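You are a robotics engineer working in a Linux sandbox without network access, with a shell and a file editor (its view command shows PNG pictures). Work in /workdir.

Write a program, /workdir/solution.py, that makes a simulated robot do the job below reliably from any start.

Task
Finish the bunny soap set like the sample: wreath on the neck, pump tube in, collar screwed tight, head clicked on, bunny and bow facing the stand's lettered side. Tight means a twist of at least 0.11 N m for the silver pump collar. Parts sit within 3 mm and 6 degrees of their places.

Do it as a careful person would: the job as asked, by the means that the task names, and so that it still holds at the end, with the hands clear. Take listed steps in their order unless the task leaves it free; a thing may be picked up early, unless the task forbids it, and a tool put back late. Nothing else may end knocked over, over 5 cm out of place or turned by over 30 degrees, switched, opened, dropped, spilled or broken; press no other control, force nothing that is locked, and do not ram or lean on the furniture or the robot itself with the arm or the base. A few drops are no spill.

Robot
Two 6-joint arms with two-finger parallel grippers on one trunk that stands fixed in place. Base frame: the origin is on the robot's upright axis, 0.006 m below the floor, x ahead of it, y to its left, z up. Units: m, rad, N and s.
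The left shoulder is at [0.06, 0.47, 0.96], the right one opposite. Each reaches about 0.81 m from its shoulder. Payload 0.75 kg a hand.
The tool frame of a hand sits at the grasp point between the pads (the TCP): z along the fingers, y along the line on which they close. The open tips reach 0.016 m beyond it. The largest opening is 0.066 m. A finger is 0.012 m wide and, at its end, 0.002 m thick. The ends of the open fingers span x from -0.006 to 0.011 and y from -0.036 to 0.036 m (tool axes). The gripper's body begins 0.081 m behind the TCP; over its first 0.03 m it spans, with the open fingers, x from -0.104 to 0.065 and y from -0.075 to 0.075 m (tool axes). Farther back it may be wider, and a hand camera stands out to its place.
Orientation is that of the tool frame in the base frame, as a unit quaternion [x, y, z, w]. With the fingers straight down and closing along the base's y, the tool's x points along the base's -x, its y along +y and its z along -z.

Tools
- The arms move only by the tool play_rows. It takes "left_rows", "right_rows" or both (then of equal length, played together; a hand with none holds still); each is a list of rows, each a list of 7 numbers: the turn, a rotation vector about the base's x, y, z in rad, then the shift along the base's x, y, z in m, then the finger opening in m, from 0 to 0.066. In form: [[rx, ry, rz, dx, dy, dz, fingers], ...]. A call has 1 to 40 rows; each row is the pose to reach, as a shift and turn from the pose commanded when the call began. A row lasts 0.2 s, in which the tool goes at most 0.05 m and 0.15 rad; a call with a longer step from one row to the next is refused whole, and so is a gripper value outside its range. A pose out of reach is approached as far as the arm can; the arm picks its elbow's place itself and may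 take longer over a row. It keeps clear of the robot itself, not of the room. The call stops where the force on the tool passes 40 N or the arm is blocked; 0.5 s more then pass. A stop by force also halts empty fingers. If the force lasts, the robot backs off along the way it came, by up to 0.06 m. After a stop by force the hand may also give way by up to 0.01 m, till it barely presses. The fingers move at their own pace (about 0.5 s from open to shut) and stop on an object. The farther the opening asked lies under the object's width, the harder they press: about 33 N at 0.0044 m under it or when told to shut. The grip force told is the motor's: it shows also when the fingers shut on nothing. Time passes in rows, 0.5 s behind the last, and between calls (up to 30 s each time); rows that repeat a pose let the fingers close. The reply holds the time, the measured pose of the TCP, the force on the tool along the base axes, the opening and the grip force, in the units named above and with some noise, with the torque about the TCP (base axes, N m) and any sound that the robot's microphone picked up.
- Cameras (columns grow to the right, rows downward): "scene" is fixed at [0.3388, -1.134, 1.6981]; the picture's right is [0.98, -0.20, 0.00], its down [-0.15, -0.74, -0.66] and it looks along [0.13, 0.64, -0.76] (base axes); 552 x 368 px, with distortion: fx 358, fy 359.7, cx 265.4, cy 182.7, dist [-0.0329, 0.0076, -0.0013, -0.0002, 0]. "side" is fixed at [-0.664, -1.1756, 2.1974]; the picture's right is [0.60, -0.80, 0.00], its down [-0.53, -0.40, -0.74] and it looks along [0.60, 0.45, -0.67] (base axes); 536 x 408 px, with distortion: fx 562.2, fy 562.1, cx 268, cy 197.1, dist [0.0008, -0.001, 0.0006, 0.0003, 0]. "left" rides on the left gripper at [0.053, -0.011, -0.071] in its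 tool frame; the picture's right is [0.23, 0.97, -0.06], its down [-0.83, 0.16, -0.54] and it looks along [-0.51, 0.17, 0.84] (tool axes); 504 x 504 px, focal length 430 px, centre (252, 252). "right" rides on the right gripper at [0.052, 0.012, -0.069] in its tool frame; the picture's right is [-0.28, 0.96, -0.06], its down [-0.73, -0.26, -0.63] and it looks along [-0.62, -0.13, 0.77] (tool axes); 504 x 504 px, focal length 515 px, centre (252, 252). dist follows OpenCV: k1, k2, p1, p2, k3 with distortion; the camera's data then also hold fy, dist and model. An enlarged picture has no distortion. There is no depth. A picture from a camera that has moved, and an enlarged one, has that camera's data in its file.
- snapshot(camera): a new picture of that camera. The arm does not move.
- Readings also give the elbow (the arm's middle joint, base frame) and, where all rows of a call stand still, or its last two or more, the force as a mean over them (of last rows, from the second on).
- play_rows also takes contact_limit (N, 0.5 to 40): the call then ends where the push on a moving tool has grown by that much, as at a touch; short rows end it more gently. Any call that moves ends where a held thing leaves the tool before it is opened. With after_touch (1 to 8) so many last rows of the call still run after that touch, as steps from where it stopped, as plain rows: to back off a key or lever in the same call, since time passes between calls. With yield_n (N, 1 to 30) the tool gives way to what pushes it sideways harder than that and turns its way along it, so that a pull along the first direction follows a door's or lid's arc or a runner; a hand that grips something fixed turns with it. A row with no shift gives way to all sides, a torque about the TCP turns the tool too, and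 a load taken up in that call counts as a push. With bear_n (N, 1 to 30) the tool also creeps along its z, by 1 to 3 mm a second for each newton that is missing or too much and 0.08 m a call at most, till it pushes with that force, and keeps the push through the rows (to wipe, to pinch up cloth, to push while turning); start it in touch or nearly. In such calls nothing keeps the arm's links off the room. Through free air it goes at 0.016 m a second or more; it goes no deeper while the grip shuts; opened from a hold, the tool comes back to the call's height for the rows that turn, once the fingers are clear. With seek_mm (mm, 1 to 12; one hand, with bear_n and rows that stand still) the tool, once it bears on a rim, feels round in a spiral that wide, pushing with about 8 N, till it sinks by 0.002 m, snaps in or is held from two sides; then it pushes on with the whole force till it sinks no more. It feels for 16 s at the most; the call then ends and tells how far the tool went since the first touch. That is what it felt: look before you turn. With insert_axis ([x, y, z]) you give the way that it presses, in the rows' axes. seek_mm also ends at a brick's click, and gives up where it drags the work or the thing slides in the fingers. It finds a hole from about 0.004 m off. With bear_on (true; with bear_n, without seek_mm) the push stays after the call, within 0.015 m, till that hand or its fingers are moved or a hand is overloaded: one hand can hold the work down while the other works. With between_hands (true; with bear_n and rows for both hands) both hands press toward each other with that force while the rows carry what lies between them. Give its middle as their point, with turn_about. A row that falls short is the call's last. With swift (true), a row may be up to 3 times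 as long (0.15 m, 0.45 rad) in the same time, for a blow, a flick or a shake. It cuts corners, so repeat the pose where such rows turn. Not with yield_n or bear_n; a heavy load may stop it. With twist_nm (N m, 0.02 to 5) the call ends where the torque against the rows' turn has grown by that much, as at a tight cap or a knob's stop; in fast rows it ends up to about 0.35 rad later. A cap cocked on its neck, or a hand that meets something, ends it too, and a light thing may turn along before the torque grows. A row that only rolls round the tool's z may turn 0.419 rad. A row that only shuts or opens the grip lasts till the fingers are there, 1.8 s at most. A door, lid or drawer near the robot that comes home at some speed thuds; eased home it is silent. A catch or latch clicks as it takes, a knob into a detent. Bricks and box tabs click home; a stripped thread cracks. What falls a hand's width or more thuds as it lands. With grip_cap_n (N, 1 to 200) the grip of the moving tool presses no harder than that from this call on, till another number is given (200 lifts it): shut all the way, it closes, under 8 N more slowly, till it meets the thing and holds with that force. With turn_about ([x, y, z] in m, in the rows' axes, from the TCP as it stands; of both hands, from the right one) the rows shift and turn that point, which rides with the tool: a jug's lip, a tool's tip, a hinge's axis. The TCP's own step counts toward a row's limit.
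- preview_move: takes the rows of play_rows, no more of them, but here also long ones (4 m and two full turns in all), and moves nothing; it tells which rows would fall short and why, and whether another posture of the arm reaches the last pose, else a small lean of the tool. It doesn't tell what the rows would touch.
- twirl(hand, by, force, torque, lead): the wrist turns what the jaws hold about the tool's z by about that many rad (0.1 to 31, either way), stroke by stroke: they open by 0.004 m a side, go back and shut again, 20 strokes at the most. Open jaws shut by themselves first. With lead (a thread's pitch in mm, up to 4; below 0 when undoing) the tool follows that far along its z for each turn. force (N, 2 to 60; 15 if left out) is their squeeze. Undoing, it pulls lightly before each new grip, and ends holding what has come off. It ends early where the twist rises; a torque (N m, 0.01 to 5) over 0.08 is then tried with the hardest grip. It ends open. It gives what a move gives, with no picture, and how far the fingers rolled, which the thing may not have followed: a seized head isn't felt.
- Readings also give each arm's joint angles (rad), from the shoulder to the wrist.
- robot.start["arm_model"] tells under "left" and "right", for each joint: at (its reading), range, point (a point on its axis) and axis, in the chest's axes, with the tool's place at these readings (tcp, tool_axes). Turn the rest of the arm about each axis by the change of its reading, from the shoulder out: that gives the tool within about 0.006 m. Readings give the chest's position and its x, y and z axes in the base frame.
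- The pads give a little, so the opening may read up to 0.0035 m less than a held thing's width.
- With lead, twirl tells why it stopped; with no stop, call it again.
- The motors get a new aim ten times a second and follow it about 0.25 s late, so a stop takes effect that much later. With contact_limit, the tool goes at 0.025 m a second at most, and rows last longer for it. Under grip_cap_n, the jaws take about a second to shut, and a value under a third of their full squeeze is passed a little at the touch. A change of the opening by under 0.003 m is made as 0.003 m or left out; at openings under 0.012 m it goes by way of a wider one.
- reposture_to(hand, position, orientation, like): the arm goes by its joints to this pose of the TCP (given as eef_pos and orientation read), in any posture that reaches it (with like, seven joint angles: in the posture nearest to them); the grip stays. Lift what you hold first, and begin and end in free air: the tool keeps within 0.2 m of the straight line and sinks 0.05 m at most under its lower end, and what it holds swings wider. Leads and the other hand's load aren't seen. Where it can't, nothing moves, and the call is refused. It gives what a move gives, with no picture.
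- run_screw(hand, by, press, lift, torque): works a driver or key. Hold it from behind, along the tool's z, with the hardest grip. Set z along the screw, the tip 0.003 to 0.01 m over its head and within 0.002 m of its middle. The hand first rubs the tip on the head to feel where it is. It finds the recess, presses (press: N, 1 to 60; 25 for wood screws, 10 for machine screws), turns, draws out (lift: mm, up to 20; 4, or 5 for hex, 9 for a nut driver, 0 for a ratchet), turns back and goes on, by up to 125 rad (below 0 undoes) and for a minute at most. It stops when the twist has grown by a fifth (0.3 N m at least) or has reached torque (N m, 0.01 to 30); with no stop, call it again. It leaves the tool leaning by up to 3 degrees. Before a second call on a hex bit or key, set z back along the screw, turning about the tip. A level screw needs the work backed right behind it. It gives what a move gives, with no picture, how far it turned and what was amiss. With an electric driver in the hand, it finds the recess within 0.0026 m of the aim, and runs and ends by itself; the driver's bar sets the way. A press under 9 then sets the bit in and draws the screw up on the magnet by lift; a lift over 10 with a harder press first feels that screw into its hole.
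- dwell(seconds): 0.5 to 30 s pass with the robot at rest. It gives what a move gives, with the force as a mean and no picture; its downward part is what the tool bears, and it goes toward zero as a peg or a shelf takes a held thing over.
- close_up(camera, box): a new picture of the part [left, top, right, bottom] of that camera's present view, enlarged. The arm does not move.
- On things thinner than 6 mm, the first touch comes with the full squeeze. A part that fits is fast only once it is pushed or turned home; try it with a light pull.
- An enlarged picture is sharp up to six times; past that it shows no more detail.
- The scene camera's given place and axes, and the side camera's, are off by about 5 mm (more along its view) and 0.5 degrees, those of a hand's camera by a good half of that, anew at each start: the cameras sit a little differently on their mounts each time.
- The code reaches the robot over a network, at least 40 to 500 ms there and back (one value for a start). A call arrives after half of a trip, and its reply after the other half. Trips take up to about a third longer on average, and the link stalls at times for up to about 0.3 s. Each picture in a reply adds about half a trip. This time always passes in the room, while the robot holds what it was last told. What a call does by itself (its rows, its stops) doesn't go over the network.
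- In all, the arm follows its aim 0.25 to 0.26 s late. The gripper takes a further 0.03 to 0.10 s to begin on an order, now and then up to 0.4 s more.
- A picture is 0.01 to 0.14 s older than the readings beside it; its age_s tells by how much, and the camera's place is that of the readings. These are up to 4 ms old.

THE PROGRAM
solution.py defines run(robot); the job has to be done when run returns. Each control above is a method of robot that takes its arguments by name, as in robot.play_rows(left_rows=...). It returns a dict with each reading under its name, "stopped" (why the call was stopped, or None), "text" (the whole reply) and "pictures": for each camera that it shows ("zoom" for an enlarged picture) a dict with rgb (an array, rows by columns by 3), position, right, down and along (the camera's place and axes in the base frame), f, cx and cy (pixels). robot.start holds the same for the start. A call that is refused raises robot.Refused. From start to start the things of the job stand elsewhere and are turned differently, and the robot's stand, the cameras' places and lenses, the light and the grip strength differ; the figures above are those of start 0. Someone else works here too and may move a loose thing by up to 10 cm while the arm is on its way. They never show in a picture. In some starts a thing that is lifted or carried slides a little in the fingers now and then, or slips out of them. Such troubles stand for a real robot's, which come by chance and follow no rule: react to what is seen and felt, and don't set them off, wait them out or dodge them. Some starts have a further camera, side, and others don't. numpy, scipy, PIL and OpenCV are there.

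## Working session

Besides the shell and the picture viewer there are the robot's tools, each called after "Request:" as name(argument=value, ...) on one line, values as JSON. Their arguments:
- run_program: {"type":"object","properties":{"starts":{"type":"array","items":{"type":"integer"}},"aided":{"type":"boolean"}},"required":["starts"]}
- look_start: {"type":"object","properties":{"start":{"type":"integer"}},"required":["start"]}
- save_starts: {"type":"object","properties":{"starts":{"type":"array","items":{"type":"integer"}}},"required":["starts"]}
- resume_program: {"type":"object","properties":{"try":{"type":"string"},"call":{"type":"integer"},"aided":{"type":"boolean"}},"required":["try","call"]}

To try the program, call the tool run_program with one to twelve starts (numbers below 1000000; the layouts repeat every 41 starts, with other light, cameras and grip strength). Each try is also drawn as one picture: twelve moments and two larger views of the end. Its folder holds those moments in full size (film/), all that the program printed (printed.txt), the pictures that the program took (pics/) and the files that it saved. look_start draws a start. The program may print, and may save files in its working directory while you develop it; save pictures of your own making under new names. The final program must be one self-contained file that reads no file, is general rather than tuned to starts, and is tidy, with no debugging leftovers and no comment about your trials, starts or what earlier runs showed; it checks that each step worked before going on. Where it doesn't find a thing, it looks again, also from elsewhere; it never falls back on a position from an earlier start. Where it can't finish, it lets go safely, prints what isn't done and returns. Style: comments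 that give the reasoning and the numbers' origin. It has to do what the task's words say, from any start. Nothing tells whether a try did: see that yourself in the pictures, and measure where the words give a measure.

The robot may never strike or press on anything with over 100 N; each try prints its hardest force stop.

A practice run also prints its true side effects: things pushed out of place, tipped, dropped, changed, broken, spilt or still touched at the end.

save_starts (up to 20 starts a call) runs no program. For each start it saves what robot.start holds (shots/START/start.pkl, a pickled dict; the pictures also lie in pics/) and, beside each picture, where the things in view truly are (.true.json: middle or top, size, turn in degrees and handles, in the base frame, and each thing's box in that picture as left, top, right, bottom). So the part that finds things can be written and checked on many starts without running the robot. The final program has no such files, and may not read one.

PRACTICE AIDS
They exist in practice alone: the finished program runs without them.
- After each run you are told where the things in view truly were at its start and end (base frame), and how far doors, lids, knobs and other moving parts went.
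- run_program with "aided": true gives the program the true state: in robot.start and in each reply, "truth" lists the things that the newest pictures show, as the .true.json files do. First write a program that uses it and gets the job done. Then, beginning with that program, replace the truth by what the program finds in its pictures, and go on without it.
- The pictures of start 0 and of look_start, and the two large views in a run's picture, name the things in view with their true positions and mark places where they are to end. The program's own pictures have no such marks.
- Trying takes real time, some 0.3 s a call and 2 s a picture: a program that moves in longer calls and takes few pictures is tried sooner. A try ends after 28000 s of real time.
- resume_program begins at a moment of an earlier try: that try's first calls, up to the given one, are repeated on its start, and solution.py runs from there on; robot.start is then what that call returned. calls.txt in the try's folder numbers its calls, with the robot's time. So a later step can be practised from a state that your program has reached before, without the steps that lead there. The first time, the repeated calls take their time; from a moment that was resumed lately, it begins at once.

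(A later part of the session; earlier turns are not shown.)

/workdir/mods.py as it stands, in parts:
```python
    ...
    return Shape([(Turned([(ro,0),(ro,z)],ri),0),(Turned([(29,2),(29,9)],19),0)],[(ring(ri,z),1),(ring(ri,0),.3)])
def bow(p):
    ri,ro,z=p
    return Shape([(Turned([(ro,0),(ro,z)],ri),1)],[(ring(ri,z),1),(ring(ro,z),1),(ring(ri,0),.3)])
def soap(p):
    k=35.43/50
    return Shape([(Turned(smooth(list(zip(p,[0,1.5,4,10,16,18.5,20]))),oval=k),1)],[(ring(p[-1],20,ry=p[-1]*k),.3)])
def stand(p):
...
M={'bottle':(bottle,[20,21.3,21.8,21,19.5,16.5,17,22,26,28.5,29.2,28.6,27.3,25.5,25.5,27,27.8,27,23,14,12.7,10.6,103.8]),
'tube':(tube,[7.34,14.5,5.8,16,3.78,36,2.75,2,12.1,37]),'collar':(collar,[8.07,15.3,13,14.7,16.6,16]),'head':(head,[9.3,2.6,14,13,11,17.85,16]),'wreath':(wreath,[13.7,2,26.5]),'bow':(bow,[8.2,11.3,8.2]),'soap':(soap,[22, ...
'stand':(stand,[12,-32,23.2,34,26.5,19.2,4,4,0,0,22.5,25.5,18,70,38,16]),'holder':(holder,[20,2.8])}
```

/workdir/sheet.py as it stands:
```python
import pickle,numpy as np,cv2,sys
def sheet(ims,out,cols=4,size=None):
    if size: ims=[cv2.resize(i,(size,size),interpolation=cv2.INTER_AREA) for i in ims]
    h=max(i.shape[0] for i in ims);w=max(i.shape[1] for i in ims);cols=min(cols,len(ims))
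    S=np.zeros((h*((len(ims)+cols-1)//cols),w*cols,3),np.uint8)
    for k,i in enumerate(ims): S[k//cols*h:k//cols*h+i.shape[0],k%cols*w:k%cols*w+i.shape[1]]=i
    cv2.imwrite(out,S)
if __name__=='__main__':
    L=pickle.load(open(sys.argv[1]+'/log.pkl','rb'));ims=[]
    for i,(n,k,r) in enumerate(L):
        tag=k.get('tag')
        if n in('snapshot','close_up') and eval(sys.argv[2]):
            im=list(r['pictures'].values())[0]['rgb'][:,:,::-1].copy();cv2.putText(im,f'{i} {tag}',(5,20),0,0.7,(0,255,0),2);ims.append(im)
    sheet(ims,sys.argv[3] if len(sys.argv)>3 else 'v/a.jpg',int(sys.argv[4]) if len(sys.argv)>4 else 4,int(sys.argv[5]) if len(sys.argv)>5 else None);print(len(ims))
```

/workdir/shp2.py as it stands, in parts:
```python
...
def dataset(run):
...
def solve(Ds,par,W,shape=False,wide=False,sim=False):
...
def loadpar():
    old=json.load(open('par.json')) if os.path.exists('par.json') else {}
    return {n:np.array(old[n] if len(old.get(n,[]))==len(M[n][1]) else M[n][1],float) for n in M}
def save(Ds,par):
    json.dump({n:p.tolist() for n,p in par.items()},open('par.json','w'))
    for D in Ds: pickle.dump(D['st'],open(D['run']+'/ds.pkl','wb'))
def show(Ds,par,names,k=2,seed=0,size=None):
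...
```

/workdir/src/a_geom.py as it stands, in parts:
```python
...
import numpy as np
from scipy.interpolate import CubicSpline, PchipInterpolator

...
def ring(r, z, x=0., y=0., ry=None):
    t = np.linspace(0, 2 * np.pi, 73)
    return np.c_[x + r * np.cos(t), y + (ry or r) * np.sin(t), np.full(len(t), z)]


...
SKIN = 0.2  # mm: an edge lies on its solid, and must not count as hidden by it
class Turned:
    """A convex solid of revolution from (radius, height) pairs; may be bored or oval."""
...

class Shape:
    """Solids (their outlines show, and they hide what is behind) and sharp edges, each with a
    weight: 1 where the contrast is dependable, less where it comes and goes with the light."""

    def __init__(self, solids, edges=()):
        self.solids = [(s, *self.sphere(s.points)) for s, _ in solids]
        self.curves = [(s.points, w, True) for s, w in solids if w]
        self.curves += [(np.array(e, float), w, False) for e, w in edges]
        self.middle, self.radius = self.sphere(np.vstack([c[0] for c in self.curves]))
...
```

View /workdir/v/a.jpg

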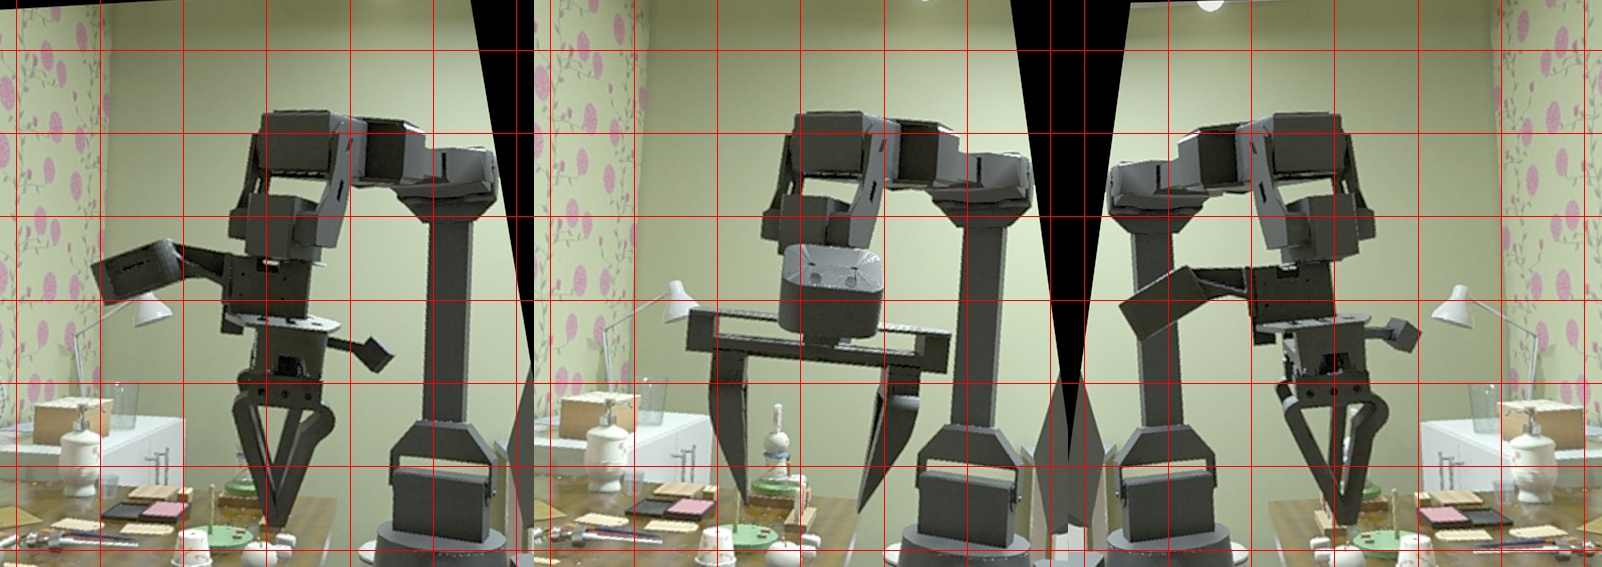

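```bash
cd /workdir && python3 - <<'E'
s=open('src/a_geom.py').read()
s=s.replace('''class Shape:''','''class Hull:
    """The convex solid round some points."""

    def __init__(self, *points):
        self.points = np.vstack(points)
        self.faces = np.unique(ConvexHull(self.points).equations.round(3), axis=0)

    def holds(self, points):
        return (points @ self.faces[:, :3].T + self.faces[:, 3]).max(-1) < -SKIN


class Shape:''').replace("from scipy.interpolate import CubicSpline, PchipInterpolator","from scipy.interpolate import PchipInterpolator\nfrom scipy.spatial import ConvexHull")
open('src/a_geom.py','w').write(s)
s=open('mods.py').read()
a=s.index('def bow');b=s.index('def soap')
s=s[:a]+'''def bow(p):
    ri,ro,z,L,L2,y0,y1,w,za,zb,zc,zd,e,yk,rk=p
    t=np.linspace(.15,np.pi-.15,17);u=np.sin(t)
    f=lambda sg,L,a,b:np.c_[sg*L*u,y0+(y1-y0)*u+2*w*np.cos(t)*u**e,a+(b-a)*u]
    return Shape([(Turned([(ro,0),(ro,z)],ri),1)]+[(Hull(f(sg,L,za,zb),f(sg,L2,zc,zd)),1) for sg in(1,-1)],[(ring(ri,z),1),(ring(ro,z),1)]+[(f(sg,L,za,zb),.7) for sg in(1,-1)])
'''+s[b:]
s=s.replace("'bow':(bow,[8.2,11.3,8.2])","'bow':(bow,[8.1,11.56,8.97,21,21,-14.4,-14.4,4.2,7.5,13,4.5,0.5,1.4,-14.5,3])")
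open('mods.py','w').write(s)
E
cat > f6.py <<'E'
from shp2 import *
par=loadpar();Ds=[dataset(r) for r in('runs/006_start15','runs/006_start2','runs/004_start14')]
for W in (4,3,2,1.5,1,1): solve(Ds,par,W,shape=['bow'])
print(par['bow'])
save(Ds,par);show(Ds,par,['bow'],8,size=350)
E
time OMP_NUM_THREADS=1 python3 f6.py | tail -2
```

```text
1 {'bottle': 0.84, 'tube': 0.96, 'collar': 0.94, 'head': 0.81, 'wreath': 0.94, 'bow': 0.81, 'soap': 0.97, 'stand': 0.82, 'holder': 0.94}
[  8.07  11.56   8.95  21.04  21.11 -14.01 -14.91   3.33   8.69  14.03   4.37   0.14   0.87 -14.5    3.  ]
real	0m21.867s
user	0m20.387s
sys	0m1.545s
```

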